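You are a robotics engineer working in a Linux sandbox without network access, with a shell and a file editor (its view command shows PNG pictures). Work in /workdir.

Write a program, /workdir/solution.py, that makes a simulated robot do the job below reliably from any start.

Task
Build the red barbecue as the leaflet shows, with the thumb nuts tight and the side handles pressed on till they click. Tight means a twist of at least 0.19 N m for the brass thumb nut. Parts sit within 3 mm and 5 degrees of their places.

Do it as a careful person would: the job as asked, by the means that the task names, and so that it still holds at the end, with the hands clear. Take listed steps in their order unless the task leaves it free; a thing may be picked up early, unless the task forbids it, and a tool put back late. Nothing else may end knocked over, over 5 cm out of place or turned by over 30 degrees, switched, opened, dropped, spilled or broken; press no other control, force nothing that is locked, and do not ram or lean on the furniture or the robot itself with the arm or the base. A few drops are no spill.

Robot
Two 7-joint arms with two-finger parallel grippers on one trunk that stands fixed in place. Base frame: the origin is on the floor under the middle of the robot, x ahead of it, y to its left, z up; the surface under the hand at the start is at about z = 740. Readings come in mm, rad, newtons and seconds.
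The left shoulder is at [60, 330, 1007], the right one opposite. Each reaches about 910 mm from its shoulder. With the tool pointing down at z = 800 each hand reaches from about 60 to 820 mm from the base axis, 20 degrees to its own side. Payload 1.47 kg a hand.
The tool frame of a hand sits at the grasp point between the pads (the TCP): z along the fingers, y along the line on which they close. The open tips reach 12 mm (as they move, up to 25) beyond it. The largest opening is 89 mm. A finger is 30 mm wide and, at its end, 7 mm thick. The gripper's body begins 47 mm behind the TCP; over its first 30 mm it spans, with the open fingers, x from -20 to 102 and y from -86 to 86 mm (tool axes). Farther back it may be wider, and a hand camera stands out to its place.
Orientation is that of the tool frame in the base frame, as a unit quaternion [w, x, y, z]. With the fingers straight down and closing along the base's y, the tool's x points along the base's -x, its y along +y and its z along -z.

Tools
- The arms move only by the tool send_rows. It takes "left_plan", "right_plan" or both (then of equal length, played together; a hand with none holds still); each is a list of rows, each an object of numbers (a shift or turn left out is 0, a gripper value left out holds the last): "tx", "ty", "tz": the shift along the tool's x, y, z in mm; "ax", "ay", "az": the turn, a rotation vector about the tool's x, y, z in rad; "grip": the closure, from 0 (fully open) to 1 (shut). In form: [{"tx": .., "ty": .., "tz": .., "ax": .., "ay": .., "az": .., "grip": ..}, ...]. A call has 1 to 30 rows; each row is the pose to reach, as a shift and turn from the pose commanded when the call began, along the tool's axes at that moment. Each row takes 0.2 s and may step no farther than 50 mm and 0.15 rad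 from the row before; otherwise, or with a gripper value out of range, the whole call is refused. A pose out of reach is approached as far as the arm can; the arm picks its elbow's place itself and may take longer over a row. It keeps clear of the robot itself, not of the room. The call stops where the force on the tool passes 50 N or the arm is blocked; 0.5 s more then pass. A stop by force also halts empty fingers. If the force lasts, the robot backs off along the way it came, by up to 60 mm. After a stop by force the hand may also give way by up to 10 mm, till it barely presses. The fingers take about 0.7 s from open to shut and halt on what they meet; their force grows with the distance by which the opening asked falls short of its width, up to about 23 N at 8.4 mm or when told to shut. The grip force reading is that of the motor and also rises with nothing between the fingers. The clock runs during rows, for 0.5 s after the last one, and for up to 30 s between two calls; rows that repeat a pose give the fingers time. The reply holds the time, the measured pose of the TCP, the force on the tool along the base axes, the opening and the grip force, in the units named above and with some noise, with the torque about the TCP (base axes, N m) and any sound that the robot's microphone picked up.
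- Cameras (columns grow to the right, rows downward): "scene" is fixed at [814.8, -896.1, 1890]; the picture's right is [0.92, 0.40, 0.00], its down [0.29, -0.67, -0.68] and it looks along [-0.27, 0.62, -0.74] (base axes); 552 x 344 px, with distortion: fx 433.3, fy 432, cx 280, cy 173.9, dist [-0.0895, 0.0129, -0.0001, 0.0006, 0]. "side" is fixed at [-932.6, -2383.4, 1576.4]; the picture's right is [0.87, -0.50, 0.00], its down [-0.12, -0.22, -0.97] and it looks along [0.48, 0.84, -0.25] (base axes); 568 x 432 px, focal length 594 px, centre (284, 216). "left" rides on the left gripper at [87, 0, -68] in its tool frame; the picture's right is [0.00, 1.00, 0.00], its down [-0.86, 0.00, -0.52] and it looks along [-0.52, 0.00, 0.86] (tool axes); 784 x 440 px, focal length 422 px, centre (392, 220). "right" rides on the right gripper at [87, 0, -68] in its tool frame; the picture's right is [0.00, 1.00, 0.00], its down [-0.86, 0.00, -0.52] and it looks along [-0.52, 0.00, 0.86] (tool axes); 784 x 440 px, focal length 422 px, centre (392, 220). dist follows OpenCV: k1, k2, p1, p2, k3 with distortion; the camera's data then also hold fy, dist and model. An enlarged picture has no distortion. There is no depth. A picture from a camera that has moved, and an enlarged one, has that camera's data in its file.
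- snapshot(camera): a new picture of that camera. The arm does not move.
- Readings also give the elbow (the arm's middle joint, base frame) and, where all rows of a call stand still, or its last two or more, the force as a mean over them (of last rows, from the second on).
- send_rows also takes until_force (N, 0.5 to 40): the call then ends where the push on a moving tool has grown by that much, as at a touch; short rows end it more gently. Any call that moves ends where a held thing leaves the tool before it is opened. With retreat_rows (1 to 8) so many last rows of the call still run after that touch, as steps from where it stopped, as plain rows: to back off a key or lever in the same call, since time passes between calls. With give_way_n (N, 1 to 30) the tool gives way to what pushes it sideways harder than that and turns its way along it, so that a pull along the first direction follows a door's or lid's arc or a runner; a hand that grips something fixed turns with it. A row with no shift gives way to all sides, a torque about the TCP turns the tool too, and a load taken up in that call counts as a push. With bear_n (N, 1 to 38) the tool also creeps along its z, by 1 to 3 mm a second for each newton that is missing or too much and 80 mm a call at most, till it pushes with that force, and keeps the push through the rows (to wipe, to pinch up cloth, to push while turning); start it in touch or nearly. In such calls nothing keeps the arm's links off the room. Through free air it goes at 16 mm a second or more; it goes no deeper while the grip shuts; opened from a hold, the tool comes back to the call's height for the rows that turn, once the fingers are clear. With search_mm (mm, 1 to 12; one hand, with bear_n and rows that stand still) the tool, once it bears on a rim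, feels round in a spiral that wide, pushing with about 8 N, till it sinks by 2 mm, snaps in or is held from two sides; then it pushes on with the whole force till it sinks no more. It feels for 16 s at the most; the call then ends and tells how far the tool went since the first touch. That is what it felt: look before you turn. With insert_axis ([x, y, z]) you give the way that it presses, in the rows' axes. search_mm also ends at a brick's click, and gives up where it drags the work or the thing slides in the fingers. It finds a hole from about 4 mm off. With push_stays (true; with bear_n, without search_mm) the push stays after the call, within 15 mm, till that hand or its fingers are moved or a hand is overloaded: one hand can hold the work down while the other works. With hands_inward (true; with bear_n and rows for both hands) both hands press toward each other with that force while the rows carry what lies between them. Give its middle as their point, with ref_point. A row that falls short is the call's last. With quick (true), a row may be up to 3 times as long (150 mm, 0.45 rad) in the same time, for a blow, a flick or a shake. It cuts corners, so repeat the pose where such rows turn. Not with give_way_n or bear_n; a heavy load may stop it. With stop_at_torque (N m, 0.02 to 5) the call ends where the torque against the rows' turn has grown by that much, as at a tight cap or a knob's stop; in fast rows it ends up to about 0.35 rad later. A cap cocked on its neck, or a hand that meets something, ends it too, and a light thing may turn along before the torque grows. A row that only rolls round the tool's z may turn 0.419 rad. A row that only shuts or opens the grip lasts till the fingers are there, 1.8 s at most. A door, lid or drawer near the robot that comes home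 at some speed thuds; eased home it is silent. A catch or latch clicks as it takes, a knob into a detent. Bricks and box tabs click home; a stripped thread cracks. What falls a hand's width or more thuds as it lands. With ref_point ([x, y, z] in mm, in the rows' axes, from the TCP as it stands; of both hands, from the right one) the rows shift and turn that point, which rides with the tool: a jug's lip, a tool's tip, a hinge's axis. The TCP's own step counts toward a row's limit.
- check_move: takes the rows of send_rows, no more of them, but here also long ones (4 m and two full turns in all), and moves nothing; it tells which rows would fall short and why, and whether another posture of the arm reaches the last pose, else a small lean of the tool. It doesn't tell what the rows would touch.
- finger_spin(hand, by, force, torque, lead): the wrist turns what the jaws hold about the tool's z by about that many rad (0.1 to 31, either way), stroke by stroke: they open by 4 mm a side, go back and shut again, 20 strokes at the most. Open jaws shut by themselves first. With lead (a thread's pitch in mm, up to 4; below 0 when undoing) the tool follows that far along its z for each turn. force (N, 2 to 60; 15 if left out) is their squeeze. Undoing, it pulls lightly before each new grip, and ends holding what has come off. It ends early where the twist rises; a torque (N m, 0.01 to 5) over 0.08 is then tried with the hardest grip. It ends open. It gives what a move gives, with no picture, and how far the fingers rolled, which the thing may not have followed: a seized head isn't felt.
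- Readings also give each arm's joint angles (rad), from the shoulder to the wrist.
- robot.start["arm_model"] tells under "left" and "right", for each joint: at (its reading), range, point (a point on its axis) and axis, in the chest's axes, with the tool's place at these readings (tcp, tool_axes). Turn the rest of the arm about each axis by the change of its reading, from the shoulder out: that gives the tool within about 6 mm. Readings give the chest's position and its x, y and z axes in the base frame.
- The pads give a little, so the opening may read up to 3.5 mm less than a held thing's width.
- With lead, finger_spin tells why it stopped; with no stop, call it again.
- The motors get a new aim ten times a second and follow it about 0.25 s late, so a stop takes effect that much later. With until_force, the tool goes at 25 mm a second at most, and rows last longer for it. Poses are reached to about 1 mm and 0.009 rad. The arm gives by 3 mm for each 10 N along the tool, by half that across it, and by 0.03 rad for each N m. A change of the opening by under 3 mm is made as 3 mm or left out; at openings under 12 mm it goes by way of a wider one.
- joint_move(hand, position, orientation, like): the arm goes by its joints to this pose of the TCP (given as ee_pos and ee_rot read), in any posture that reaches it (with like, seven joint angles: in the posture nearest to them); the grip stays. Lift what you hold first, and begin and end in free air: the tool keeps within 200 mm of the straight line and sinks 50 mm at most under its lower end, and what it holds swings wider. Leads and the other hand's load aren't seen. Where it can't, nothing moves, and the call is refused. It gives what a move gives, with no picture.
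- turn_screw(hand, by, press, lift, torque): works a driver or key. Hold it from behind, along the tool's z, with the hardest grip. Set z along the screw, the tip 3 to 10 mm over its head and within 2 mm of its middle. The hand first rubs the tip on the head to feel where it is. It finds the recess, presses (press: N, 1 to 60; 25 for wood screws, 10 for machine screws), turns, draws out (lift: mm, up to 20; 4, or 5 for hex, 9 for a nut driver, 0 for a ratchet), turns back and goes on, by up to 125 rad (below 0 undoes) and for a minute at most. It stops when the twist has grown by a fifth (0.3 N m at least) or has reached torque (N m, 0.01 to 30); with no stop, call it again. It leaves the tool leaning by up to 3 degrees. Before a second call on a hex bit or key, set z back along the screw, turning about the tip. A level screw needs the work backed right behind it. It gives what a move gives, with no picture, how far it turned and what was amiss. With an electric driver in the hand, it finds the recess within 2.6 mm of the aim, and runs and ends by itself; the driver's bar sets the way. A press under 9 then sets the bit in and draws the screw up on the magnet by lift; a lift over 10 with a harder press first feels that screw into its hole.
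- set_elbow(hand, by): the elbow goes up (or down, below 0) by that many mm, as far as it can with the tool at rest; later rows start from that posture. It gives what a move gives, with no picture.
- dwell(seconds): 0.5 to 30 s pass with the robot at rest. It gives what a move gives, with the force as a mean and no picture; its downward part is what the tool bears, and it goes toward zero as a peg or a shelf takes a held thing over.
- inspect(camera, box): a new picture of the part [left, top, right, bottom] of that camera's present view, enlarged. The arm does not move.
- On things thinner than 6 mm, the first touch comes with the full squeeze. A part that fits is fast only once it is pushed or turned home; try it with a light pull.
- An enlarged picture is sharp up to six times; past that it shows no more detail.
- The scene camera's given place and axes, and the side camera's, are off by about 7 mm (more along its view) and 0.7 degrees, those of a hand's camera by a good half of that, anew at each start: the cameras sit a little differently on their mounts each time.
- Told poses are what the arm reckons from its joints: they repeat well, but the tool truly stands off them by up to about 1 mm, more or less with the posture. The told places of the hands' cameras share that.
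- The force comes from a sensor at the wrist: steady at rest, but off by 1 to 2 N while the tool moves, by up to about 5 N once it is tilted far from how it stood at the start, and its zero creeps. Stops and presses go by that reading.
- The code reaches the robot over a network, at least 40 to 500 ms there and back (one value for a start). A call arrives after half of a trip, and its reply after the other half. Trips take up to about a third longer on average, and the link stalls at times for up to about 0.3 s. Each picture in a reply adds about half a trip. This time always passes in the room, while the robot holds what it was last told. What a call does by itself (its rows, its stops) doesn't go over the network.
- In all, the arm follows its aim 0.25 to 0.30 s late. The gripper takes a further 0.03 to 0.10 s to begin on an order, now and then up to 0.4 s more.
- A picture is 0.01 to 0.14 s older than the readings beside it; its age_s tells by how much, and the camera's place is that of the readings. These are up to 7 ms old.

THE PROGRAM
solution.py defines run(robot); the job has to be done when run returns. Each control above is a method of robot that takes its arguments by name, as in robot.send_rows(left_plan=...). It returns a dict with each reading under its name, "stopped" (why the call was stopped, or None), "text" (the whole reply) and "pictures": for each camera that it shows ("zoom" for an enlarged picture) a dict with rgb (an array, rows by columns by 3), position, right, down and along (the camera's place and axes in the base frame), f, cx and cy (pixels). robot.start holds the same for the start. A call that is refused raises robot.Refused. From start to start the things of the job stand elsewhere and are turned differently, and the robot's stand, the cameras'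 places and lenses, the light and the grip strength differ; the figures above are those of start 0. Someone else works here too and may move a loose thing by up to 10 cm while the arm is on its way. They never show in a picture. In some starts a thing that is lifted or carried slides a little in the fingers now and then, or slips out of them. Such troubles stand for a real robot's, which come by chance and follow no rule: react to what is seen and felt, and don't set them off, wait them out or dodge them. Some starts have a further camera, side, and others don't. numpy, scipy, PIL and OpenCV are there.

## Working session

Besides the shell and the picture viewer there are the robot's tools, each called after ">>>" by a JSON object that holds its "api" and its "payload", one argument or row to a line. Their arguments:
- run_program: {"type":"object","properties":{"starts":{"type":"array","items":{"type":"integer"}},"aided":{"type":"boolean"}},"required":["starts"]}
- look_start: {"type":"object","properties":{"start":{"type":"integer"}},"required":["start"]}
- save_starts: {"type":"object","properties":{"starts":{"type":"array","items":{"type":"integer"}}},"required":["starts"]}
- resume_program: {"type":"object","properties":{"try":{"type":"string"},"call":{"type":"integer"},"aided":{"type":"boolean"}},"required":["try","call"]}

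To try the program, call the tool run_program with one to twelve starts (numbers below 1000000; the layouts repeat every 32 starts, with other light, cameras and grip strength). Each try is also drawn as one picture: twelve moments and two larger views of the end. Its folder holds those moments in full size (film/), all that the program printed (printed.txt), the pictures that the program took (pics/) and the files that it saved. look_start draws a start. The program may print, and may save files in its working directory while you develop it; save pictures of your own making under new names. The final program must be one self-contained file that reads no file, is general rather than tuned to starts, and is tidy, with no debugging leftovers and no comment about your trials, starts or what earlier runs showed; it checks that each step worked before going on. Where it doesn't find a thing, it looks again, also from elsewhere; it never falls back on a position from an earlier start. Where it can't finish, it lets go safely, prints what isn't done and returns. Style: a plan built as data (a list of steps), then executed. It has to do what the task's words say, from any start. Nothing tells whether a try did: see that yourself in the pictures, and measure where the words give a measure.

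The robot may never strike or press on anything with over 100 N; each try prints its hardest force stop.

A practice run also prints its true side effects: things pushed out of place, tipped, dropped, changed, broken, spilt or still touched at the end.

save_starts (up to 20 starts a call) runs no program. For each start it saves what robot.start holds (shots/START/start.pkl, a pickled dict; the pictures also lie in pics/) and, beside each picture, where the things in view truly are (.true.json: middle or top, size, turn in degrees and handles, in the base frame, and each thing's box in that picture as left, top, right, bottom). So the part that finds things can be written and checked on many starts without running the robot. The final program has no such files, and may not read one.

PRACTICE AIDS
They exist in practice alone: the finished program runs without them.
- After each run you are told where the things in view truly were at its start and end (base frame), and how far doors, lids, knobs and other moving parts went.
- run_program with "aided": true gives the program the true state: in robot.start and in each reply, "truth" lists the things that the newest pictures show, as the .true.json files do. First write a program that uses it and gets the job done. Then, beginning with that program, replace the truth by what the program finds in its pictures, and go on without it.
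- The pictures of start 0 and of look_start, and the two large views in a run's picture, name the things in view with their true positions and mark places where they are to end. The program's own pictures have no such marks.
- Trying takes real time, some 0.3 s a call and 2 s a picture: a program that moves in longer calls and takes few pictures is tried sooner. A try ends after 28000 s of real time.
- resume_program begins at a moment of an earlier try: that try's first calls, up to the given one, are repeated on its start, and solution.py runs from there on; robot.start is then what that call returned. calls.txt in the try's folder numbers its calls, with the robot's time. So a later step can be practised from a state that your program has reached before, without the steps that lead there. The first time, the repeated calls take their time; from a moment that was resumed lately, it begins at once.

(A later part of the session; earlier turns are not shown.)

```bash
cd /workdir && cat src/20_vision.py src/25_finding.py
```

```text
# ---------------------------------------------------------------------------------------------
# Fitting models to pictures
# ---------------------------------------------------------------------------------------------

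class Sight:
    """What a hand camera sees from a pose in the base frame."""

    def __init__(self, camera, opening):
        self.camera, self.opening, self.mount = camera, opening, np.eye(4)
        self.size, self.focal, self.centre = np.array([784, 440]), 422.0, np.array([391.5, 219.5])

    def tool(self):
        return self.camera @ inverse(CAMERA_IN_TOOL @ self.mount)

    def gripper(self):
        return Thing(gripper_model(round(self.opening), False), self.tool())

    def pixels(self, points):
        local = carry(inverse(self.camera), points)
        return local[..., :2] / np.maximum(local[..., 2:], 1.0) * self.focal + self.centre

    def scale(self, points):
        """Pixels to the mm at the distance of these points."""
        return self.focal / max(np.median(carry(inverse(self.camera), points)[..., 2]), 30.0)

    def shows(self, points, blockers):
        pixels = self.pixels(points)
        shown = (pixels > 2).all(1) & (pixels < self.size - 3).all(1)
        for blocker, margin in [(self.gripper(), 1.5)] + [(blocker, -0.3) for blocker in blockers]:
            if not shown.any():
                break
            back = inverse(blocker.pose)
            shown[shown] = ~blocker.model.hides(carry(back, points[shown]), carry(back, self.camera[:3, 3]), margin)
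        return shown

    def motion(self, points, tangents, frame):
        """Each edge point's pixel, its edge's normal, and how it moves along that with the frame."""
        pixels, local = self.pixels(points), carry(inverse(self.camera), points)
        across = unit(self.pixels(points + 0.1 * tangents) - pixels)[:, ::-1] * (-1, 1)
        push = np.c_[across, -(across * local[:, :2]).sum(1) / local[:, 2]] * self.focal / local[:, 2:]
        push = push @ (frame[:3, :3].T @ self.camera[:3, :3]).T
        return pixels, across, np.c_[push, np.cross(carry(inverse(frame), points), push)]


class View(Sight):
    """A picture of a hand camera."""

    def __init__(self, picture, hand, opening, mount):
        axes = np.array([picture[name] for name in ("right", "down", "along")]).T
        self.told = pose(picture["position"], Rotation.from_matrix(axes).as_rotvec())
        super().__init__(self.told @ mount, opening)
        self.rgb, self.hand, self.mount, self.images = picture["rgb"], hand, mount, {}
        self.size = np.array(self.rgb.shape[1::-1])
        self.focal, self.centre = picture["f"], np.array([picture["cx"], picture["cy"]]) - 0.5

    def colours(self, blur):
        """The logarithm of the colours, blurred by about so many pixels."""
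        blur = 0.6 * 2 ** max(0, round(np.log2(blur / 0.6)))
        if blur not in self.images:
            self.images[blur] = np.log(cv2.GaussianBlur(self.rgb.astype(np.float32), (0, 0), blur) + 20)
        return self.images[blur]

    def grain(self):
        """The step between neighbouring pixels that is no more than noise."""
        image = self.colours(0.6)[::4]
        return 0.012 + 1.5 * np.median(np.linalg.norm(image[:, 1:] - image[:, :-1], axis=2))


def edge_directions(image, blur, grain):
    """The direction of the edges at each pixel, as a vector of twice its angle."""
    right, down = (np.atleast_3d(cv2.Sobel(image, -1, *order, scale=blur / 8)) for order in ((1, 0), (0, 1)))
    across, along, both = (right * right).sum(2), (down * down).sum(2), (right * down).sum(2)
    directions = np.dstack([along - across, -2 * both]) / (across + along + (1.5 * grain) ** 2)[..., None]
    return cv2.GaussianBlur(directions.astype(np.float32), (0, 0), blur / 2)


def sample(image, pixels, border=cv2.BORDER_REPLICATE):
    pixels = pixels.clip(-9, 9999).astype(np.float32)
    return cv2.remap(image, pixels[..., 0], pixels[..., 1], cv2.INTER_LINEAR, borderMode=border)


def visible_edges(thing, view, blockers, most=900):
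    """Points and tangents, in the base frame, of the thing's edges that the view shows."""
    model = thing.model
    eye = carry(inverse(thing.pose), view.camera[:3, 3])
    chosen = np.flatnonzero(model.outline(eye))
    chosen = chosen[view.shows(carry(thing.pose, model.points[chosen]), [])]
    chosen = chosen[::len(chosen) // (2 * most) + 1]
    chosen = chosen[view.shows(carry(thing.pose, model.points[chosen]), blockers)]
    chosen = chosen[~model.hides(model.points[chosen], eye)]
    return carry(thing.pose, model.points[chosen]), model.tangents[chosen] @ thing.pose[:3, :3].T


class Edges:
    """What a picture shows across a model's edges, and how these would move with the model."""

    def __init__(self, view, points, tangents, reach, frame):
        scale = view.scale(points)
        self.reach, self.blur = max(reach * scale, 0.9), max(0.25 * scale, 0.5)
        pixels, self.across, self.jacobian = view.motion(points, tangents, frame)
        along = self.across[:, ::-1] * (1, -1)
        step = max(0.5, self.reach / 8)
        offsets = np.arange(-2 * self.reach - 3 * step, 2 * self.reach + 3.1 * step, step)
        image = view.colours(max(step, 0.12 * scale))
        profile = sum(sample(image, (pixels + along * slide * max(1.5, 0.4 * scale))[:, None]
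                             + self.across[:, None] * offsets[:, None]) for slide in (-1, 0, 1)) / 3
        rise = np.linalg.norm(profile[:, 2:] - profile[:, :-2], axis=2)
        before, middle, after = rise[:, :-2], rise[:, 1:-1], rise[:, 2:]
        peak = (middle > before) & (middle >= after)
        self.offsets = offsets[2:-2] + step * peak * 0.5 * (after - before) / (np.abs(2 * middle - before - after) + 1e-6)
        faint = view.grain() + 0.25 * middle.max(1, keepdims=True)
        self.strength = peak * middle ** 3 / (middle ** 3 + faint ** 3)

    def pull(self, shift):
        """Where each point is drawn to, and how surely, once the model has shifted so."""
        weights = self.strength * np.exp(-0.5 * ((self.offsets - (self.jacobian @ shift)[:, None]) / self.reach) ** 2)
        total = weights.sum(1)
        return (weights * self.offsets).sum(1) / (total + 1e-9), total / (total + 0.3) / (8 * self.blur ** 2)

    def match(self, shift):
        misses = (self.offsets - (self.jacobian @ shift)[:, None]) / (1.8 * self.blur)
        return (self.strength * np.exp(-0.5 * misses ** 2)).max(1)


@dataclass
class Fit:
    pose: np.ndarray
    match: float = 0.0
    information: np.ndarray = None


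def fit(thing, views, blockers, spread, reaches, frame=None):
    """Moves the thing until its edges lie on those of the pictures.

    spread tells how far it is likely to shift and turn along the axes of the frame, reaches how
    many mm from its edges the pictures are searched in each round.
    """
    frame = thing.pose if frame is None else frame
    prior = np.diag(np.maximum(spread, 1e-6) ** -2.0)
    local, total, result = inverse(frame) @ thing.pose, np.zeros(6), Fit(thing.pose)
    for reach in reaches:
        seen = [(view, *visible_edges(thing.at(result.pose), view, blockers)) for view in views]
        views = [view for view, points, _ in seen if len(points)]
        edges = [Edges(view, points, tangents, reach, frame @ pose(total[:3]))
                 for view, points, tangents in seen if len(points) > 5]
        if not edges:
            return Fit(thing.pose)
        shift = np.zeros(6)
        for _ in range(6):
            information, drawn = np.zeros((6, 6)), -prior @ total
            for edge in edges:
                target, weight = edge.pull(shift)
                information += edge.jacobian.T @ (edge.jacobian * weight[:, None])
                drawn += edge.jacobian.T @ (weight * target)
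            shift = np.linalg.solve(information + prior, drawn)
        total += shift
        result = Fit(frame @ pose(total[:3], total[3:]) @ local,
                     np.concatenate([edge.match(shift) for edge in edges]).mean(), information)
    return result


def grid(*axes):
    """All points of a grid, given (half range, step) or 0 for each axis."""
    ticks = [np.arange(-round(axis[0] / axis[1]), round(axis[0] / axis[1]) + 1) * axis[1] if axis else [0.0]
             for axis in axes]
    return np.stack(np.meshgrid(*ticks, indexing="ij"), axis=-1)


def scan(thing, views, blockers, shifts, step, frame=None, count=3):
    """The poses on a grid of shifts, step mm apart, where the thing's edges agree best with the pictures."""
    frame = thing.pose if frame is None else frame
    moves = shifts.reshape(-1, 6)
    turns = frame[:3, :3] @ Rotation.from_rotvec(moves[:, 3:]).as_matrix()
    places = carry(frame, moves[:, :3])
    scores = np.zeros(len(moves))
    for view in views:
        points, tangents = visible_edges(thing, view, blockers)
        if len(points) > 5:
            blur = max(step * view.scale(points) * 0.7, 1.2)
            directions = edge_directions(view.colours(blur / 2), blur, view.grain())
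            ends = carry(inverse(frame), np.stack([points, points + 0.5 * tangents])[:, ::len(points) // 250 + 1])
            for first in range(0, len(moves), 2000):
                part = slice(first, first + 2000)
                pixels = view.pixels(ends[:, None] @ turns[part].transpose(0, 2, 1) + places[part, None])
                right, down = unit(pixels[1] - pixels[0]).transpose(2, 0, 1)
                found = sample(directions, pixels[0], cv2.BORDER_CONSTANT)
                agreement = found[..., 0] * (right ** 2 - down ** 2) + found[..., 1] * 2 * right * down
                scores[part] += agreement.mean(1) * len(points)
    scores = scores.reshape(shifts.shape[:-1])
    peaks = np.flatnonzero(scores == ndimage.maximum_filter(scores, 3))
    best = peaks[np.argsort(-scores.flat[peaks])[:count]]
    return [frame @ pose(moves[index, :3], moves[index, 3:]) @ inverse(frame) @ thing.pose for index in best]


def best_fit(thing, poses, views, blockers, spread, reaches, frame=None):
    fits = [fit(thing.at(start), views, blockers, spread, reaches, frame) for start in poses]
    return max(fits, key=lambda result: result.match, default=Fit(thing.pose))


ARM_ERROR = np.array([0.4, 0.4, 0.4, 0.001, 0.001, 0.001])
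MOUNT_ERROR = np.array([4.0, 4.0, 6.0, 0.008, 0.008, 0.008])


def twist_of(matrix):
    return np.r_[matrix[:3, 3], turn_of(matrix)]


def calibrate(firebox, views, mounts, rough):
    """Finds the firebox's pose and the cameras' mounts that agree best with the views; tells how many agree."""
    sightings = []
    for view in views:
        if len(visible_edges(firebox, view, [])[0]) < 300:
            continue
        if rough:
            poses = scan(firebox, [view], [], grid((20, 2.5), (20, 2.5), (15, 5), 0, 0, 0), 2.5, view.camera)
            seen = best_fit(firebox, poses, [view], [], 2 * MOUNT_ERROR, (3, 1.5, 1), view.camera)
        else:
            seen = fit(firebox, [view], [], 3 * ARM_ERROR, (1.5, 0.7), view.camera)
        if seen.match > 0.4:
            doubt = np.linalg.inv(seen.information + 1e-6 * np.eye(6)) + np.diag(ARM_ERROR ** 2)
            sightings.append((view, inverse(view.camera) @ seen.pose, np.linalg.cholesky(np.linalg.inv(doubt)).T))

    def unpack(values):
        return (firebox.pose @ pose(values[:3], values[3:6]),
                {hand: pose(part[:3], part[3:]) for hand, part in zip(HANDS, values[6:].reshape(2, 6))})

    def misfit(values):
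        place, tried = unpack(values)
        standing = [(place[2, 3] - TABLE_Z) / 0.2, place[2, 0] / 3e-4, place[2, 1] / 3e-4]
        return np.concatenate([standing, values[6:] / np.tile(MOUNT_ERROR, 2)] + [
            root @ twist_of(inverse(view.told @ tried[view.hand]) @ place @ inverse(seen))
            for view, seen, root in sightings])

    start = np.r_[np.zeros(6), twist_of(mounts["left"]), twist_of(mounts["right"])]
    solution = least_squares(misfit, start, loss="soft_l1", f_scale=2.0, x_scale=np.tile(MOUNT_ERROR, 3))
    firebox.pose, found = unpack(solution.x)
    mounts.update(found)
    for view in views:
        view.mount, view.camera = mounts[view.hand], view.told @ mounts[view.hand]
    return {hand: sum(view.hand == hand for view, _, _ in sightings) for hand in HANDS}


# ---------------------------------------------------------------------------------------------
# Finding things by their colours
# ---------------------------------------------------------------------------------------------

def silhouette(view, things, grow=0):
    """The pixels that these things cover."""
    mask = np.zeros(view.size[::-1], np.uint8)
    for thing in things:
        key = (id(thing.model), (inverse(view.camera) @ thing.pose).round(3).tobytes())
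        if key not in view.images:
            solids = [carry(thing.pose, solid.reshape(-1, 3)) for solid in thing.model.solids]
            view.images[key] = [cv2.convexHull(view.pixels(corners).clip(-3e4, 3e4).round().astype(np.int32))
                                for corners in solids if carry(inverse(view.camera), corners)[:, 2].max() > 5]
        for outline in view.images[key]:
            cv2.fillConvexPoly(mask, outline, 1)
    return cv2.dilate(mask, np.ones((2 * grow + 1,) * 2, np.uint8)) > 0


def tones(view, table, covers):
    """How far each pixel is grey, dark and brass, compared with the wood of the table."""
    if "tones" not in view.images:
        red, green, blue = np.log(cv2.GaussianBlur(view.rgb.astype(np.float32), (0, 0), 1.0) + 6).transpose(2, 0, 1)
        cool, yellow, light = blue - red, green - (red + blue) / 2, (red + green + blue) / 3
        bare = silhouette(view, [table]) & ~silhouette(view, [view.gripper(), *covers], 4)
        if bare.sum() < 2000:
            bare[:] = True
        counts, steps = np.histogram(cool[bare], np.arange(-1.2, 0.5, 0.02))
        counts = ndimage.gaussian_filter1d(counts.astype(float), 1.5)
        warmest = np.flatnonzero((counts == ndimage.maximum_filter1d(counts, 7)) & (counts > 0.4 * counts.max()))[0]
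        wood = np.float32(bare & (np.abs(cool - steps[warmest] - 0.04) < 0.1))

        def above_wood(channel):
            usual = np.median(channel[wood > 0])
            return channel - usual - cv2.blur((channel - usual) * wood, (90, 90)) / (cv2.blur(wood, (90, 90)) + 0.05)

        cool, yellow, light = above_wood(cool), above_wood(yellow), light - np.median(light[wood > 0])
        view.images["tones"] = np.dstack([(cool - 0.06) / 0.09, (-light - 0.45) / 0.3, (yellow - 0.07) / 0.06]).clip(0, 1)
    return view.images["tones"]


class Chart:
    """A map of one level, into which the views are merged."""

    def __init__(self, height, centre, half, cell=2.0):
        self.cell, self.corner = cell, np.asarray(centre[:2]) - half
        xs, ys = (self.corner[axis] + np.arange(0, 2 * half[axis], cell) for axis in (0, 1))
        self.points = np.dstack(np.broadcast_arrays(xs[:, None], ys, height))

    def flattened(self, view, image):
        return sample(image.astype(np.float32), view.pixels(self.points), cv2.BORDER_CONSTANT)

    def merged(self, views, covers, layer):
        """The mean of each view's layer where nothing covers it, steep views counting most; else 0."""
        total, seen = 0.0, 0.01
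        for view in views:
            rays = view.camera[:3, 3] - self.points
            free = cv2.erode(self.flattened(view, ~silhouette(view, [view.gripper(), *covers], 2)), None)
            weight = free * (rays[..., 2] ** 2 / (rays * rays).sum(2)) ** 3
            total, seen = total + layer(view) * weight, seen + weight
        return np.float32(total / seen)

    def tone(self, views, table, covers, tone):
        """1 where the level has the tone, -1 where it is bare."""
        def layer(view):
            grey, dark, brass = self.flattened(view, tones(view, table, covers)).transpose(2, 0, 1)
            wood = (1 - grey) * (1 - brass)
            return {"steel": grey * (1 - 0.7 * dark) - wood, "black": grey * dark - wood, "brass": 2 * brass,
                    "wood": wood - grey}[tone]
        return self.merged(views, covers, layer)

    def edges(self, views, covers):
        """The direction of the level's edges, as two maps of a vector of twice their angle."""
        return self.merged(views, covers, lambda view: edge_directions(
            self.flattened(view, view.colours(0.6)), 1.5, view.grain()).transpose(2, 0, 1))

    def stencil(self, model, yaw, band):
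        """How far each cell round the model's middle is from the model, seen from above."""
        middle = (model.low + model.high) / 2
        radius = int((np.linalg.norm((model.high - middle)[:2]) + band + 4) / self.cell) + 1
        outside = np.ones((2 * radius + 1,) * 2, np.uint8)
        for solid in model.solids:
            corners = carry(flat(0, 0, 0, yaw), solid.reshape(-1, 3) - middle)[:, 1::-1] / self.cell + radius
            cv2.fillConvexPoly(outside, cv2.convexHull((corners * 16).astype(np.int32)), 0, shift=4)
        return cv2.distanceTransform(outside, cv2.DIST_L2, 3) * self.cell

    def best_places(self, model, yaws, score, least, count):
        """The best scores, and the poses on the table that have them; score gives a map for each yaw."""
        scores = np.array([score(yaw) for yaw in yaws])
        peaks = np.flatnonzero((scores == ndimage.maximum_filter(scores, (5, 7, 7), mode="wrap")) & (scores > least))
        places = []
        for peak in peaks[np.argsort(-scores.flat[peaks])[:count]]:
            turn, *cell = np.unravel_index(peak, scores.shape)
            middle = flat(*(self.corner + np.array(cell) * self.cell), TABLE_Z, yaws[turn])
            places.append((scores.flat[peak], middle @ flat(*-(model.low + model.high)[:2] / 2)))
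        return places

    def places_by_tone(self, model, yaws, tone, band, count):
        """Where the model has the tone and the band round it doesn't."""
        def score(yaw):
            gap = self.stencil(model, yaw, band)
            within, around = (correlate(tone, zone / zone.sum()) for zone in (gap == 0, (gap > 3) & (gap <= 3 + band)))
            return np.minimum(within - around, 4 * within + 0.5) / 2
        return self.best_places(model, yaws, score, 0.25, count)

    def places_by_outline(self, model, yaws, edges, count):
        """Where the model's outline runs along edges."""
        def score(yaw):
            outline = edge_directions(np.float32(self.stencil(model, yaw, 6) == 0)[..., None], 1.5, 0.1)
            return sum(correlate(edges[axis], outline[..., axis]) for axis in (0, 1)) / np.hypot(*outline.T).sum()
        return self.best_places(model, yaws, score, 0.1, count)


def correlate(chart, stencil):
    return cv2.filter2D(chart, -1, np.float32(stencil), borderType=cv2.BORDER_CONSTANT)


def brass_spot(views, table, covers, guess, reach):
    """The middle of the space round the guess that is brass in all views."""
    points = guess + grid((reach, 2), (reach, 2), (reach, 2)).reshape(-1, 3)
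    points = points[points[:, 2] > TABLE_Z]
    score = np.zeros(len(points))
    for view in views:
        if view.shows(guess[None], covers)[0]:
            brass = cv2.GaussianBlur(tones(view, table, covers)[..., 2], (0, 0), 4 * view.scale(guess))
            score += sample(brass, view.pixels(points)[None], cv2.BORDER_CONSTANT)[0]
    return points[score >= 0.9 * score.max()].mean(0)


ON_TABLE = np.array([5.0, 5.0, 0.5, 0.004, 0.004, 0.08])


def find_lying(kind, count, views, table, covers, centre, half):
    """The poses of up to so many parts of this kind that rest on the table, the surest first."""
    model = kind.model
    chart = Chart(TABLE_Z + (kind.seen_at or 0.6 * model.high[2]), centre, half)
    length = model.high[0] - model.low[0]
    yaws = np.arange(0, 2 * np.pi / kind.turns, np.pi / max(24, length // 6)) if kind.turns else [0.0]
    places = chart.places_by_tone(model, yaws, chart.tone(views, table, covers, kind.tone), 6, 3 * count + 3)
    places = [(score, place) for score, place in places
              if (np.abs(carry(inverse(table.pose), Thing(model, place).middle())[:2]) < TABLE.high[:2]).all()]
    if kind is NUT:
        return [raised(flat(*spot[:2]), spot[2] - NUT_HEAD) for spot in
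                (brass_spot(views, table, covers, carry(place, (0, 0, 18)), 20) for _, place in places[:count])]
    spread = ON_TABLE * (1, 1, 1, 1, 1, kind.turns > 0)
    fits = [(score, fit(Thing(model, place), views, covers, spread, (4, 2, 1))) for score, place in places]
    found = []
    for score, result in sorted(fits, key=lambda pair: -pair[0] * pair[1].match ** 2):
        thing = Thing(model, result.pose)
        if result.match > 0.35 and score * result.match > 0.2 and clearance(thing, found, 1.0) >= 1.0:
            found.append(thing)
    return [thing.pose for thing in found[:count]]


def find_board(views, covers, centre, half):
    """The fit of the board that the posts stand in."""
    chart = Chart(TABLE_Z + 14, centre, half)
    places = chart.places_by_outline(BOARD, np.arange(60) * np.pi / 60, chart.edges(views, covers), 6)
    stand = Model(BOARD.solids + [carry(hole, solid) for hole in BOARD_HOLES for solid in POST.model.solids])
    poses = [place @ turn for _, place in places for turn in (np.eye(4), HALF_TURN)]
    return best_fit(Thing(stand, np.eye(4)), poses, views, covers, ON_TABLE, (3, 1.5))


def fit_nut(centre, views, blockers):
    """The fit of a nut that rests in any attitude with its head at about this point."""
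    def tried(head):
        return fit(Thing(NUT.model, head @ flat(0, 0, -NUT_HEAD)), views, blockers, (3, 3, 3, 0.25, 0.25, 0.25),
                   (2.5, 1.5, 0.8, 0.4), head)

    best = max((tried(flat(*centre, heading) @ pose(turn=(0, tilt, 0))) for tilt, count in ((0, 1), (0.6, 8), (1.57, 8))
                for heading in np.arange(count) * np.pi / 4), key=lambda result: result.match)
    overturned = tried(best.pose @ pose((0, 0, NUT_HEAD), (np.pi, 0, 0)))
    collar_shows = tilt_of(overturned.pose) > 2 and overturned.match > 0.87 * best.match
    return overturned if collar_shows or overturned.match > best.match else best
```

```bash
cd /workdir && cat src/30_kinematics.py src/40_arms.py src/50_bench.py src/60_survey.py
```

```text
# ---------------------------------------------------------------------------------------------
# Arm kinematics
# ---------------------------------------------------------------------------------------------

SHOULDER = {hand: np.array([60.0, 330.0 * SIDE[hand], 1007.0]) for hand in HANDS}
UPPER_ARM = np.array([52.5, 0.0, 293.0])
FOREARM = np.array([-77.5, 0.0, 342.5])
WRIST_TO_TCP = np.array([-76.0, 0.0, 246.8])
JOINT_LOW = np.array([-3.054, -2.024, -3.054, -0.052, -3.054, -1.658, -3.054])
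JOINT_HIGH = np.array([3.054, 2.059, 3.054, 3.159, 3.054, 3.106, 3.054])
HALF_TURN = pose(turn=(0, 0, np.pi))
CAMERA_TILT = 0.5441
CAMERA_IN_TOOL = pose((86.8, 0, -68.4), (0, -CAMERA_TILT, 0)) @ pose(turn=(0, 0, np.pi / 2))


def pointing_down(position, heading, lean=0.0, roll=0.0):
    """A tool pose with the camera towards the heading; leaning lifts the camera."""
    return flat(*position, heading) @ pose(turn=(np.pi + roll, 0, 0)) @ pose(turn=(0, lean, 0))


def looking_at(target, distance, heading, slant=0.0):
    """A tool pose whose camera sees the target clear of the fingers, from the side of the heading."""
    tool = pointing_down((0, 0, 0), heading, CAMERA_TILT - 0.16 - slant)
    eye = np.array([np.sin(slant) * np.cos(heading), np.sin(slant) * np.sin(heading), np.cos(slant)]) * distance
    return pose(target + eye - (tool @ CAMERA_IN_TOOL)[:3, 3]) @ tool


def joint_frames(hand, joints):
    """The frames behind the seven joints; the last one is the tool's."""
    frames, frame = [], pose(SHOULDER[hand])
    links = ((0, 0, 0), (0, 0, 0), UPPER_ARM, FOREARM, (0, 0, 0), WRIST_TO_TCP * (1, 0, 0), WRIST_TO_TCP * (0, 0, 1))
    for index, (angle, link) in enumerate(zip(joints, links)):
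        frame = frame @ pose(turn=(0, angle, 0) if index % 2 else (0, 0, -SIDE[hand] * angle)) @ pose(link)
        frames.append(frame)
    return frames[:-1] + [frame @ HALF_TURN]


def limb_points(hand, joints):
    """Points along the middle of the arm, from the elbow to the flange."""
    frames = joint_frames(hand, joints)
    return np.vstack([np.linspace(frames[2][:3, 3], frames[3][:3, 3], 7), frames[5][:3, 3],
                      carry(frames[6], (0, 0, -160))])


def best_posture(hand, tool, near=None, loyalty=0.01):
    """The most comfortable joint angles for a tool pose and their strain, or (None, inf).

    The wrist roll is swept over its range; the other joints follow from it in closed form.
    """
    roll = np.tile(np.linspace(-2.85, 2.85, 96), 2)
    branch = np.repeat([1.0, -1.0], 96)
    flange = (tool @ HALF_TURN)[:3, :3] @ Rotation.from_euler("z", -roll).as_matrix()
    wrist = tool[:3, 3] - flange @ WRIST_TO_TCP - SHOULDER[hand]
    upper, fore, span = np.linalg.norm(UPPER_ARM), np.linalg.norm(FOREARM), np.linalg.norm(wrist, axis=1)
    bend = np.arccos(np.clip((span ** 2 - upper ** 2 - fore ** 2) / (2 * upper * fore), -1, 1))
    elbow = bend + np.arctan2(UPPER_ARM[0], UPPER_ARM[2]) - np.arctan2(FOREARM[0], FOREARM[2])
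    unbend = Rotation.from_euler("y", -elbow).as_matrix()
    local = unbend @ UPPER_ARM + FOREARM
    hinge = flange[:, :, 1]
    towards = wrist - hinge * (wrist * hinge).sum(1, keepdims=True)
    share = local[:, 2] / np.maximum(np.linalg.norm(towards, axis=1), 1e-6)
    z = unit(towards) * share[:, None]
    z += np.cross(hinge, unit(towards)) * (branch * np.sqrt(np.clip(1 - share ** 2, 0, 1)))[:, None]
    x = unit((wrist - local[:, 2:] * z) / local[:, :1])
    forearm = np.stack([x, np.cross(z, x), z], axis=2)
    arm = forearm @ unbend
    hand_turn = forearm.transpose(0, 2, 1) @ flange
    first = np.arctan2(arm[:, 1, 2], arm[:, 0, 2])
    second = np.arccos(np.clip(arm[:, 2, 2], -1, 1))
    third = np.arctan2(arm[:, 2, 1], -arm[:, 2, 0])
    flip = np.abs(third) > np.pi / 2
    joints = np.c_[wrap(first + np.pi * flip), np.where(flip, -second, second), wrap(third + np.pi * flip), elbow,
                   np.arctan2(-hand_turn[:, 0, 1], hand_turn[:, 1, 1]),
                   np.arctan2(-hand_turn[:, 2, 0], hand_turn[:, 2, 2]), roll]
    joints[:, ::2] *= -SIDE[hand]
    slack = np.minimum(joints - JOINT_LOW, JOINT_HIGH - joints).min(1)
    elbow_height = (arm @ UPPER_ARM)[:, 2]
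    strain = (0.15 * joints[:, 4] ** 2 + 0.03 * joints[:, 2] ** 2 + 0.01 * roll ** 2
              + 2 * np.clip(0.6 - slack, 0, None) ** 2 + 3 * np.clip(0.6 - bend, 0, None) ** 2
              + np.clip(60 - elbow_height, 0, None) / 300 + np.clip(200 - span, 0, None) / 200)
    if near is not None:
        strain += loyalty * ((joints - near) ** 2).sum(1)
    strain[(np.abs(share) > 1) | (bend < 0.2) | (slack < 0.12) | (elbow_height < -90)
           | (np.abs(joints[:, 4]) > 2.0)] = np.inf
    best = np.argmin(strain)
    return (joints[best], strain[best]) if np.isfinite(strain[best]) else (None, np.inf)


# ---------------------------------------------------------------------------------------------
# Moving the arms
# ---------------------------------------------------------------------------------------------

ROW_KEYS = ("tx", "ty", "tz", "ax", "ay", "az")
MOST_ROWS = 30


class Trouble(Exception):
    """Something did not go as planned."""


def between(a, b, share):
    """The pose part of the way along the straight line and the shortest turn from a to b."""
    result = a @ pose(turn=turn_of(inverse(a) @ b) * share)
    result[:3, 3] = a[:3, 3] + (b[:3, 3] - a[:3, 3]) * share
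    return result


def subdivided(start, waypoints, step, turn):
    poses = []
    for end in waypoints:
        distance, angle = apart(start, end)
        count = int(max(distance / step, angle / turn)) + 1
        poses += [between(start, end, (index + 1) / count) for index in range(count)]
        start = end
    return poses


def closure(opening):
    return float(np.clip(1 - opening / 88.7, 0, 1))


def rows_for(start, poses, openings=()):
    rows = [dict(zip(ROW_KEYS, map(float, twist_of(inverse(start) @ goal)))) for goal in poses]
    for row, opening in zip(rows, openings):
        row["grip"] = closure(opening)
    return rows


class Arms:
    """The robot's controls, in terms of poses in the base frame."""

    def __init__(self, robot):
        self.robot = robot
        self.state = dict(robot.start)
        self.aim = {hand: self.tool(hand) for hand in HANDS}

    def call(self, control, **arguments):
        try:
            reply = getattr(self.robot, control)(**arguments)
        except self.robot.Refused as refusal:
            raise Trouble(f"{control} was refused: {refusal}") from refusal
        self.state.update(reply)
        return reply

    def tool(self, hand):
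        w, x, y, z = self.state[f"{hand}_ee_rot"]
        return pose(self.state[f"{hand}_ee_pos"], Rotation.from_quat([x, y, z, w]).as_rotvec())

    def joints(self, hand):
        return np.array(self.state[f"{hand}_joint angles"])

    def force(self, hand):
        return np.array(self.state[f"{hand}_contact_force"])

    def opening(self, hand):
        return self.state[f"{hand}_gripper_width"]

    def send(self, hand, poses, openings=(), **options):
        """Sends one call's rows; tells why the hand stopped short, if it did."""
        reply = self.call("send_rows", **{f"{hand}_plan": rows_for(self.aim[hand], poses, openings)}, **options)
        stop = reply["stopped"] or ("out of reach" if "out of reach" in reply["text"] else None)
        self.aim[hand] = self.tool(hand) if stop or "bear_n" in options or "give_way_n" in options else poses[-1]
        return stop

    def move(self, hand, *waypoints, step=35.0, turn=0.14, **options):
        """Goes through the waypoints on straight lines; tells why it stopped short, if it did."""
        poses = subdivided(self.aim[hand], waypoints, step, turn) + [waypoints[-1]]
        while poses:
            count = next((index for index, goal in enumerate(poses[:MOST_ROWS])
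                          if apart(self.aim[hand], goal)[1] > 2.8), MOST_ROWS)
            stop = self.send(hand, poses[:count], **options)
            if stop:
                return stop
            poses = poses[count:]
        return None

    def swing(self, hand, tool, joints):
        """Goes by the joints to a pose in free air, in the posture nearest to these angles."""
        x, y, z, w = map(float, Rotation.from_matrix(tool[:3, :3]).as_quat())
        stop = self.call("joint_move", hand=hand, position=tool[:3, 3].tolist(), orientation=[w, x, y, z],
                         like=joints.tolist())["stopped"]
        self.aim[hand] = self.tool(hand) if stop else tool
        return stop

    def grip(self, hand, opening):
        self.call("send_rows", **{f"{hand}_plan": [{"grip": closure(opening)}]})


# ---------------------------------------------------------------------------------------------
# Getting about and looking
# ---------------------------------------------------------------------------------------------

HOME = {hand: pointing_down((330, 380 * SIDE[hand], 1080), 0) for hand in HANDS}
ASIDE = {hand: pointing_down((200, 440 * SIDE[hand], 1260), 0) for hand in HANDS}
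HEADINGS = np.arange(12) * np.pi / 6
LIMB_RADIUS = 62.0


@dataclass(eq=False)
class Part(Thing):
    kind: Kind = None
    mounted: bool = False


class Bench(Arms):
    """The arms, and what is known of the things around them."""

    def __init__(self, robot):
        super().__init__(robot)
        self.mounts = {hand: np.eye(4) for hand in HANDS}
        self.held = {}
        self.firebox = self.table = self.leaflet = self.board = None
        self.parts = []
        self.pedestals = [Thing(PEDESTAL, flat(*SHOULDER[hand][:2], TABLE_Z)) for hand in HANDS]

    def things(self, *without):
        """All that stands on the table, as far as it is known."""
        known = [self.firebox, self.firebox and Thing(KNOBS, self.firebox.pose), self.leaflet, self.board, *self.parts]
        return [thing for thing in known if thing and thing not in without]

    def obstacles(self, *without):
        room = [Thing(WALL_AND_SHELF, self.table.pose)] if self.table else []
        return self.things(*without) + room + self.pedestals

    def gripper(self, hand, tool=None):
        return Thing(gripper_model(round(self.opening(hand)), True), self.tool(hand) if tool is None else tool)

    def room(self, hand, tool, joints, enough):
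        """The gap that the arm and its load would keep from the room, if smaller than enough."""
        load, obstacles = [self.gripper(hand, tool)], self.obstacles()
        if hand in self.held:
            part, in_hand = self.held[hand]
            load.append(part.at(tool @ in_hand))
            obstacles.remove(part)
        for thing in load:
            enough = min(clearance(thing, obstacles, enough), thing.probes()[:, 2].min() - TABLE_Z)
        return self.limb_room(hand, joints, enough)

    def limb_room(self, hand, joints, enough):
        limb, loads = limb_points(hand, joints), [part for part, _ in self.held.values()]
        return min(thing.distance(limb, enough + LIMB_RADIUS)
                   for thing in self.obstacles(*loads) if thing not in self.pedestals) - LIMB_RADIUS if self.table else enough

    def arm_points(self, hand, tool, joints):
        points = [limb_points(hand, joints), carry(tool, [(0, 0, -90), (70, 0, -80), (0, 0, -25)])]
        if hand in self.held:
            part, in_hand = self.held[hand]
            ends = np.linspace(part.model.low, part.model.high, 5) * (1, 0, 1)
            points.append(carry(tool @ in_hand, ends))
        return np.vstack(points)

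    def keeps_off(self, hand, tool, joints, other_poses=()):
        """Whether the arm would keep clear of the other one, at these poses or else where that is."""
        other = OTHER[hand]
        stances = [(at, best_posture(other, at)[0]) for at in other_poses] or [(self.tool(other), self.joints(other))]
        theirs = np.vstack([self.arm_points(other, *stance) for stance in stances if stance[1] is not None])
        return cdist(self.arm_points(hand, tool, joints), theirs).min() > 2 * LIMB_RADIUS + 45

    def route(self, hand, goal):
        """The lowest clear way to the goal: where to rise to, and the postures from there to above the goal."""
        start = self.aim[hand]
        for level in sorted({start[2, 3], goal[2, 3], *np.arange(min(start[2, 3], goal[2, 3]) + 30, 1180, 30)}):
            first, last = (raised(end, max(level - end[2, 3], 0)) for end in (start, goal))
            leaving = best_posture(hand, first, self.joints(hand), 1.0)[0] if level > start[2, 3] else self.joints(hand)
            arriving = best_posture(hand, last, self.joints(hand))[0]
            if leaving is None or arriving is None:
                continue
            count = int(max(apart(first, last)[0] / 30, np.abs(arriving - leaving).max() / 0.12)) + 2
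            stances = [(joint_frames(hand, joints)[-1], joints) for joints in np.linspace(leaving, arriving, count)[1:]]
            if all(self.room(hand, *stance, 20) >= 20 and self.keeps_off(hand, *stance) for stance in stances[::-1]):
                return first, stances[:-1] + [(last, arriving)]
        return None

    def follow(self, hand, goal):
        """Goes to the goal if there is a clear way; tells whether there was."""
        if np.allclose(self.aim[hand], goal):
            return True
        route = self.route(hand, goal)
        if route is None:
            return False
        first, stances = route
        stop = self.move(hand, first) if apart(first, self.aim[hand])[0] > 1 else None
        try:
            stop = stop or self.swing(hand, *stances[-1])
        except Trouble:
            stop = self.move(hand, *(tool for tool, _ in stances))
        if not stop and apart(self.aim[hand], goal)[0] > 0.01:
            stop = self.move(hand, goal)
        if stop and stop != "out of reach":
            raise Trouble(f"the {hand} arm was stopped on its way: {stop}")
        return not stop

    def travel(self, hand, goal):
        """Takes the hand through free air to the goal, with the other hand out of the way if need be."""
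        if self.follow(hand, goal):
            return
        for mover, rest in ((OTHER[hand], HOME), (OTHER[hand], ASIDE), (hand, HOME), (OTHER[hand], ASIDE)):
            if self.follow(mover, rest[mover]) and self.follow(hand, goal):
                return
        raise Trouble(f"the {hand} arm has no clear way to {goal[:3, 3].round()}")

    def go_home(self):
        for hand in sorted(HANDS, key=lambda hand: -SIDE[hand] * self.aim[hand][1, 3]):
            self.travel(hand, HOME[hand])

    def viewpoint(self, hand, target, distances, fault, headings=HEADINGS, other_poses=()):
        """The tool pose for looking at the target whose strain and fault are least, or None."""
        options = []
        for distance, heading, slant in itertools.product(distances, headings, (-0.6, -0.3, 0.0, 0.3, 0.6, 0.9)):
            tool = looking_at(target, distance, heading, slant)
            joints, strain = best_posture(hand, tool, self.joints(hand))
            if joints is not None:
                options.append((strain, tool, joints))
        best, least = None, np.inf
        for strain, tool, joints in sorted(options, key=lambda option: option[0]):
            if (strain < least and self.room(hand, tool, joints, 45) >= 45
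                    and self.keeps_off(hand, tool, joints, other_poses or [HOME[OTHER[hand]]])):
                cost = strain + fault(Sight(tool @ CAMERA_IN_TOOL, self.opening(hand)))
                if cost < least:
                    best, least = tool, cost
        return best, least

    def snap(self, hand, zoom_on=None):
        """A picture of the hand's camera; enlarged, if points are given that it has to show."""
        if zoom_on is None:
            picture = self.call("snapshot", camera=hand)["pictures"][hand]
        else:
            sight = Sight(self.tool(hand) @ CAMERA_IN_TOOL @ self.mounts[hand], 0)
            pixels = sight.pixels(zoom_on).clip(0, sight.size)
            half = sight.size / 2 * np.clip((np.ptp(pixels, axis=0) / sight.size).max(), 1 / 4, 1)
            middle = ((pixels.min(0) + pixels.max(0)) / 2).clip(half, sight.size - half)
            box = np.r_[middle - half, middle + half].round().astype(int).tolist()
            picture = self.call("inspect", camera=hand, box=box)["pictures"]["zoom"]
        return View(picture, hand, self.opening(hand), self.mounts[hand])


# ---------------------------------------------------------------------------------------------
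# Knowing where everything is
# ---------------------------------------------------------------------------------------------

def area(centre, half, z, step=30.0):
    """Points on a level rectangle."""
    xs, ys = (np.linspace(middle - size, middle + size, int(2 * size / step) + 2) for middle, size in zip(centre, half))
    return np.array([(x, y, z) for x in xs for y in ys])


class Surveyor(Bench):
    """Finds the things on the table, and finds them again when they have moved."""

    def look(self, target, distances, fault, hands=HANDS, headings=HEADINGS, zoom_on=None):
        """A picture of the target from where the fault is least."""
        choices = [(hand, *self.viewpoint(hand, target, distances, fault, headings))
                   for hand in hands if hand not in self.held]
        hand, tool, _ = min(choices, key=lambda choice: choice[2])
        if tool is None:
            raise Trouble(f"no hand can look at {target.round()}")
        self.travel(hand, tool)
        return self.snap(hand, zoom_on)

    def look_round(self, part, count, earlier=()):
        """Enlarged pictures of a part from different sides."""
        target, blockers, views = part.middle(), self.things(part), list(earlier)
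        points = part.probes()[::len(part.model.probes) // 60 + 1]
        size = np.linalg.norm(part.model.high - part.model.low)

        def fault(sight):
            ray = unit(sight.camera[:3, 3] - target)
            repeats = sum(max(0.0, 0.8 - np.linalg.norm(ray - unit(view.camera[:3, 3] - target))) for view in views)
            return 5 * (1 - sight.shows(points, blockers).mean()) + (1 - ray[2]) + 2.5 * repeats

        for _ in range(count):
            views.append(self.look(target, (270 + size / 3,), fault, zoom_on=surroundings(points, 35)))
        return views

    def cover(self, views, points, enough):
        """Adds pictures to the views until all these points have been seen well enough from above."""
        blockers = [thing for thing in self.things() if thing not in self.parts]

        def worth(sight):
            return sight.shows(points, blockers) * unit(sight.camera[:3, 3] - points)[:, 2] ** 2

        hidden = np.any([thing.model.hides(carry(inverse(thing.pose), points), 1e5 * UP, 12) for thing in blockers], 0)
        lack = np.where(hidden, 0, enough - sum(map(worth, views))).clip(0)
        near = np.exp(-(cdist(points, points) / 120) ** 2)
        while (near @ lack ** 2).max() > 0.8:
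            worst = np.argmax(near @ lack ** 2)
            target, total = points[worst], lack.sum()
            focus = lack * (0.3 + near[worst])
            hand = "left" if target[1] > 0 else "right"
            views.append(self.look(target, (400,), lambda sight: 6 * (1 - worth(sight) @ focus / focus.sum()), [hand]))
            lack = (lack - worth(views[-1])).clip(0)
            if lack.sum() > total - 3:
                lack[near[worst] > 0.4] = 0
        return views

    def find_firebox(self, spots):
        """Looks for the firebox from above these spots in turn; gives the picture that showed it."""
        for hand, spot in itertools.product(HANDS, spots):
            self.travel(hand, looking_at((*spot, TABLE_Z), 470, 0, -0.1))
            view, guess = self.snap(hand), Thing(FIREBOX, flat(*spot, TABLE_Z))
            poses = scan(guess, [view], [], grid((150, 10), (200, 10), 0, 0, 0, (0.4, 0.05)), 10, count=4)
            found = best_fit(guess, poses, [view], [], (10, 10, 8, 0.01, 0.01, 0.05), (8, 4, 2, 1))
            if found.match > 0.45:
                self.firebox = Thing(FIREBOX, flat(*found.pose[:2, 3], TABLE_Z, yaw_of(found.pose)))
                return view
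        raise Trouble("the firebox isn't to be seen")

    def look_into_firebox(self, hand, heading):
        points = carry(self.firebox.pose, area((0, 40 * SIDE[hand]), (120, 140), 90))
        target = points.mean(0)

        def fault(sight):
            return 4 * (1 - sight.shows(points, []).mean()) + 3 * (1 - unit(sight.camera[:3, 3] - target)[2])

        return self.look(target, (300, 380), fault, [hand], heading + np.array([-0.4, 0, 0.4]))

    def calibrate_cameras(self, views):
        """Calibrates the cameras on the firebox; tells whether several views of each agree."""
        calibrate(self.firebox, views, self.mounts, True)
        return min(calibrate(self.firebox, views, self.mounts, False).values()) >= 2

    def find_table_and_leaflet(self, views):
        covers = self.things(self.leaflet)
        chart = Chart(TABLE_Z, self.table.pose[:3, 3], (520, 750), 5)
        wood = chart.tone(views, self.table, covers, "wood")
        for _, self.table.pose in chart.places_by_tone(TABLE, np.arange(-5, 6) * 0.02, wood, 40, 1):
            self.leaflet.pose = self.table.pose @ flat(160, 0)
        poses = scan(self.leaflet, views, covers, grid((80, 4), (80, 4), 0, 0, 0, (0.12, 0.02)), 4)
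        self.leaflet.pose = best_fit(self.leaflet, poses, views, covers, (10, 10, 0, 0, 0, 0.02), (6, 3, 1.5)).pose

    def missing(self, kind):
        return kind.count - sum(part.kind is kind for part in self.parts)

    def find_parts(self, views):
        """Adds the parts that are still missing and that the views show on the table."""
        centre, half = self.table.pose[:3, 3], TABLE.high[:2] + (15, 100)
        for kind in filter(self.missing, KINDS):
            if kind is not POST:
                poses = find_lying(kind, self.missing(kind), views, self.table, self.things(self.board), centre, half)
            else:
                found = find_board(views, self.things(self.board), centre, half)
                poses = [found.pose @ hole for hole in BOARD_HOLES if found.match > 0.42]
                self.board = Thing(BOARD, found.pose) if poses else None
            self.parts += [Part(kind.model, place, kind) for place in poses]

    def survey(self):
        """Finds the firebox, calibrates both cameras on it, and finds all the other things."""
        self.call("send_rows", left_plan=[{"grip": 1.0}], right_plan=[{"grip": 1.0}])
        self.go_home()
        views = [self.find_firebox(((560, 90), (520, 230), (560, -60)))]
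        self.leaflet = Thing(LEAFLET, self.firebox.pose @ flat(150, 0))
        self.table = Thing(TABLE, flat(*self.firebox.pose[:2, 3], TABLE_Z))
        self.cover(views, carry(self.table.pose, area((20, 0), TABLE.high[:2] - 20, 10, 40)), 1.0)
        for headings in ((np.pi / 2, -np.pi / 2), (0.0, np.pi), (0.8, -0.8)):
            views += [self.look_into_firebox(hand, heading) for hand in HANDS for heading in headings]
            if self.calibrate_cameras(views):
                break
        else:
            raise Trouble("the cameras could not be calibrated on the firebox")
        self.find_table_and_leaflet(views)
        for enough in (1.4, 2.8, 4.2):
            self.cover(views, carry(self.table.pose, area((0, 0), TABLE.high[:2] - 10, 10, 40)), enough)
            self.find_parts(views)
            if not any(map(self.missing, KINDS)):
                break
        return views


def surroundings(points, margin):
    """The corners of a box round the points."""
    return np.array(list(itertools.product(*zip(points.min(0) - margin, points.max(0) + margin))))
```

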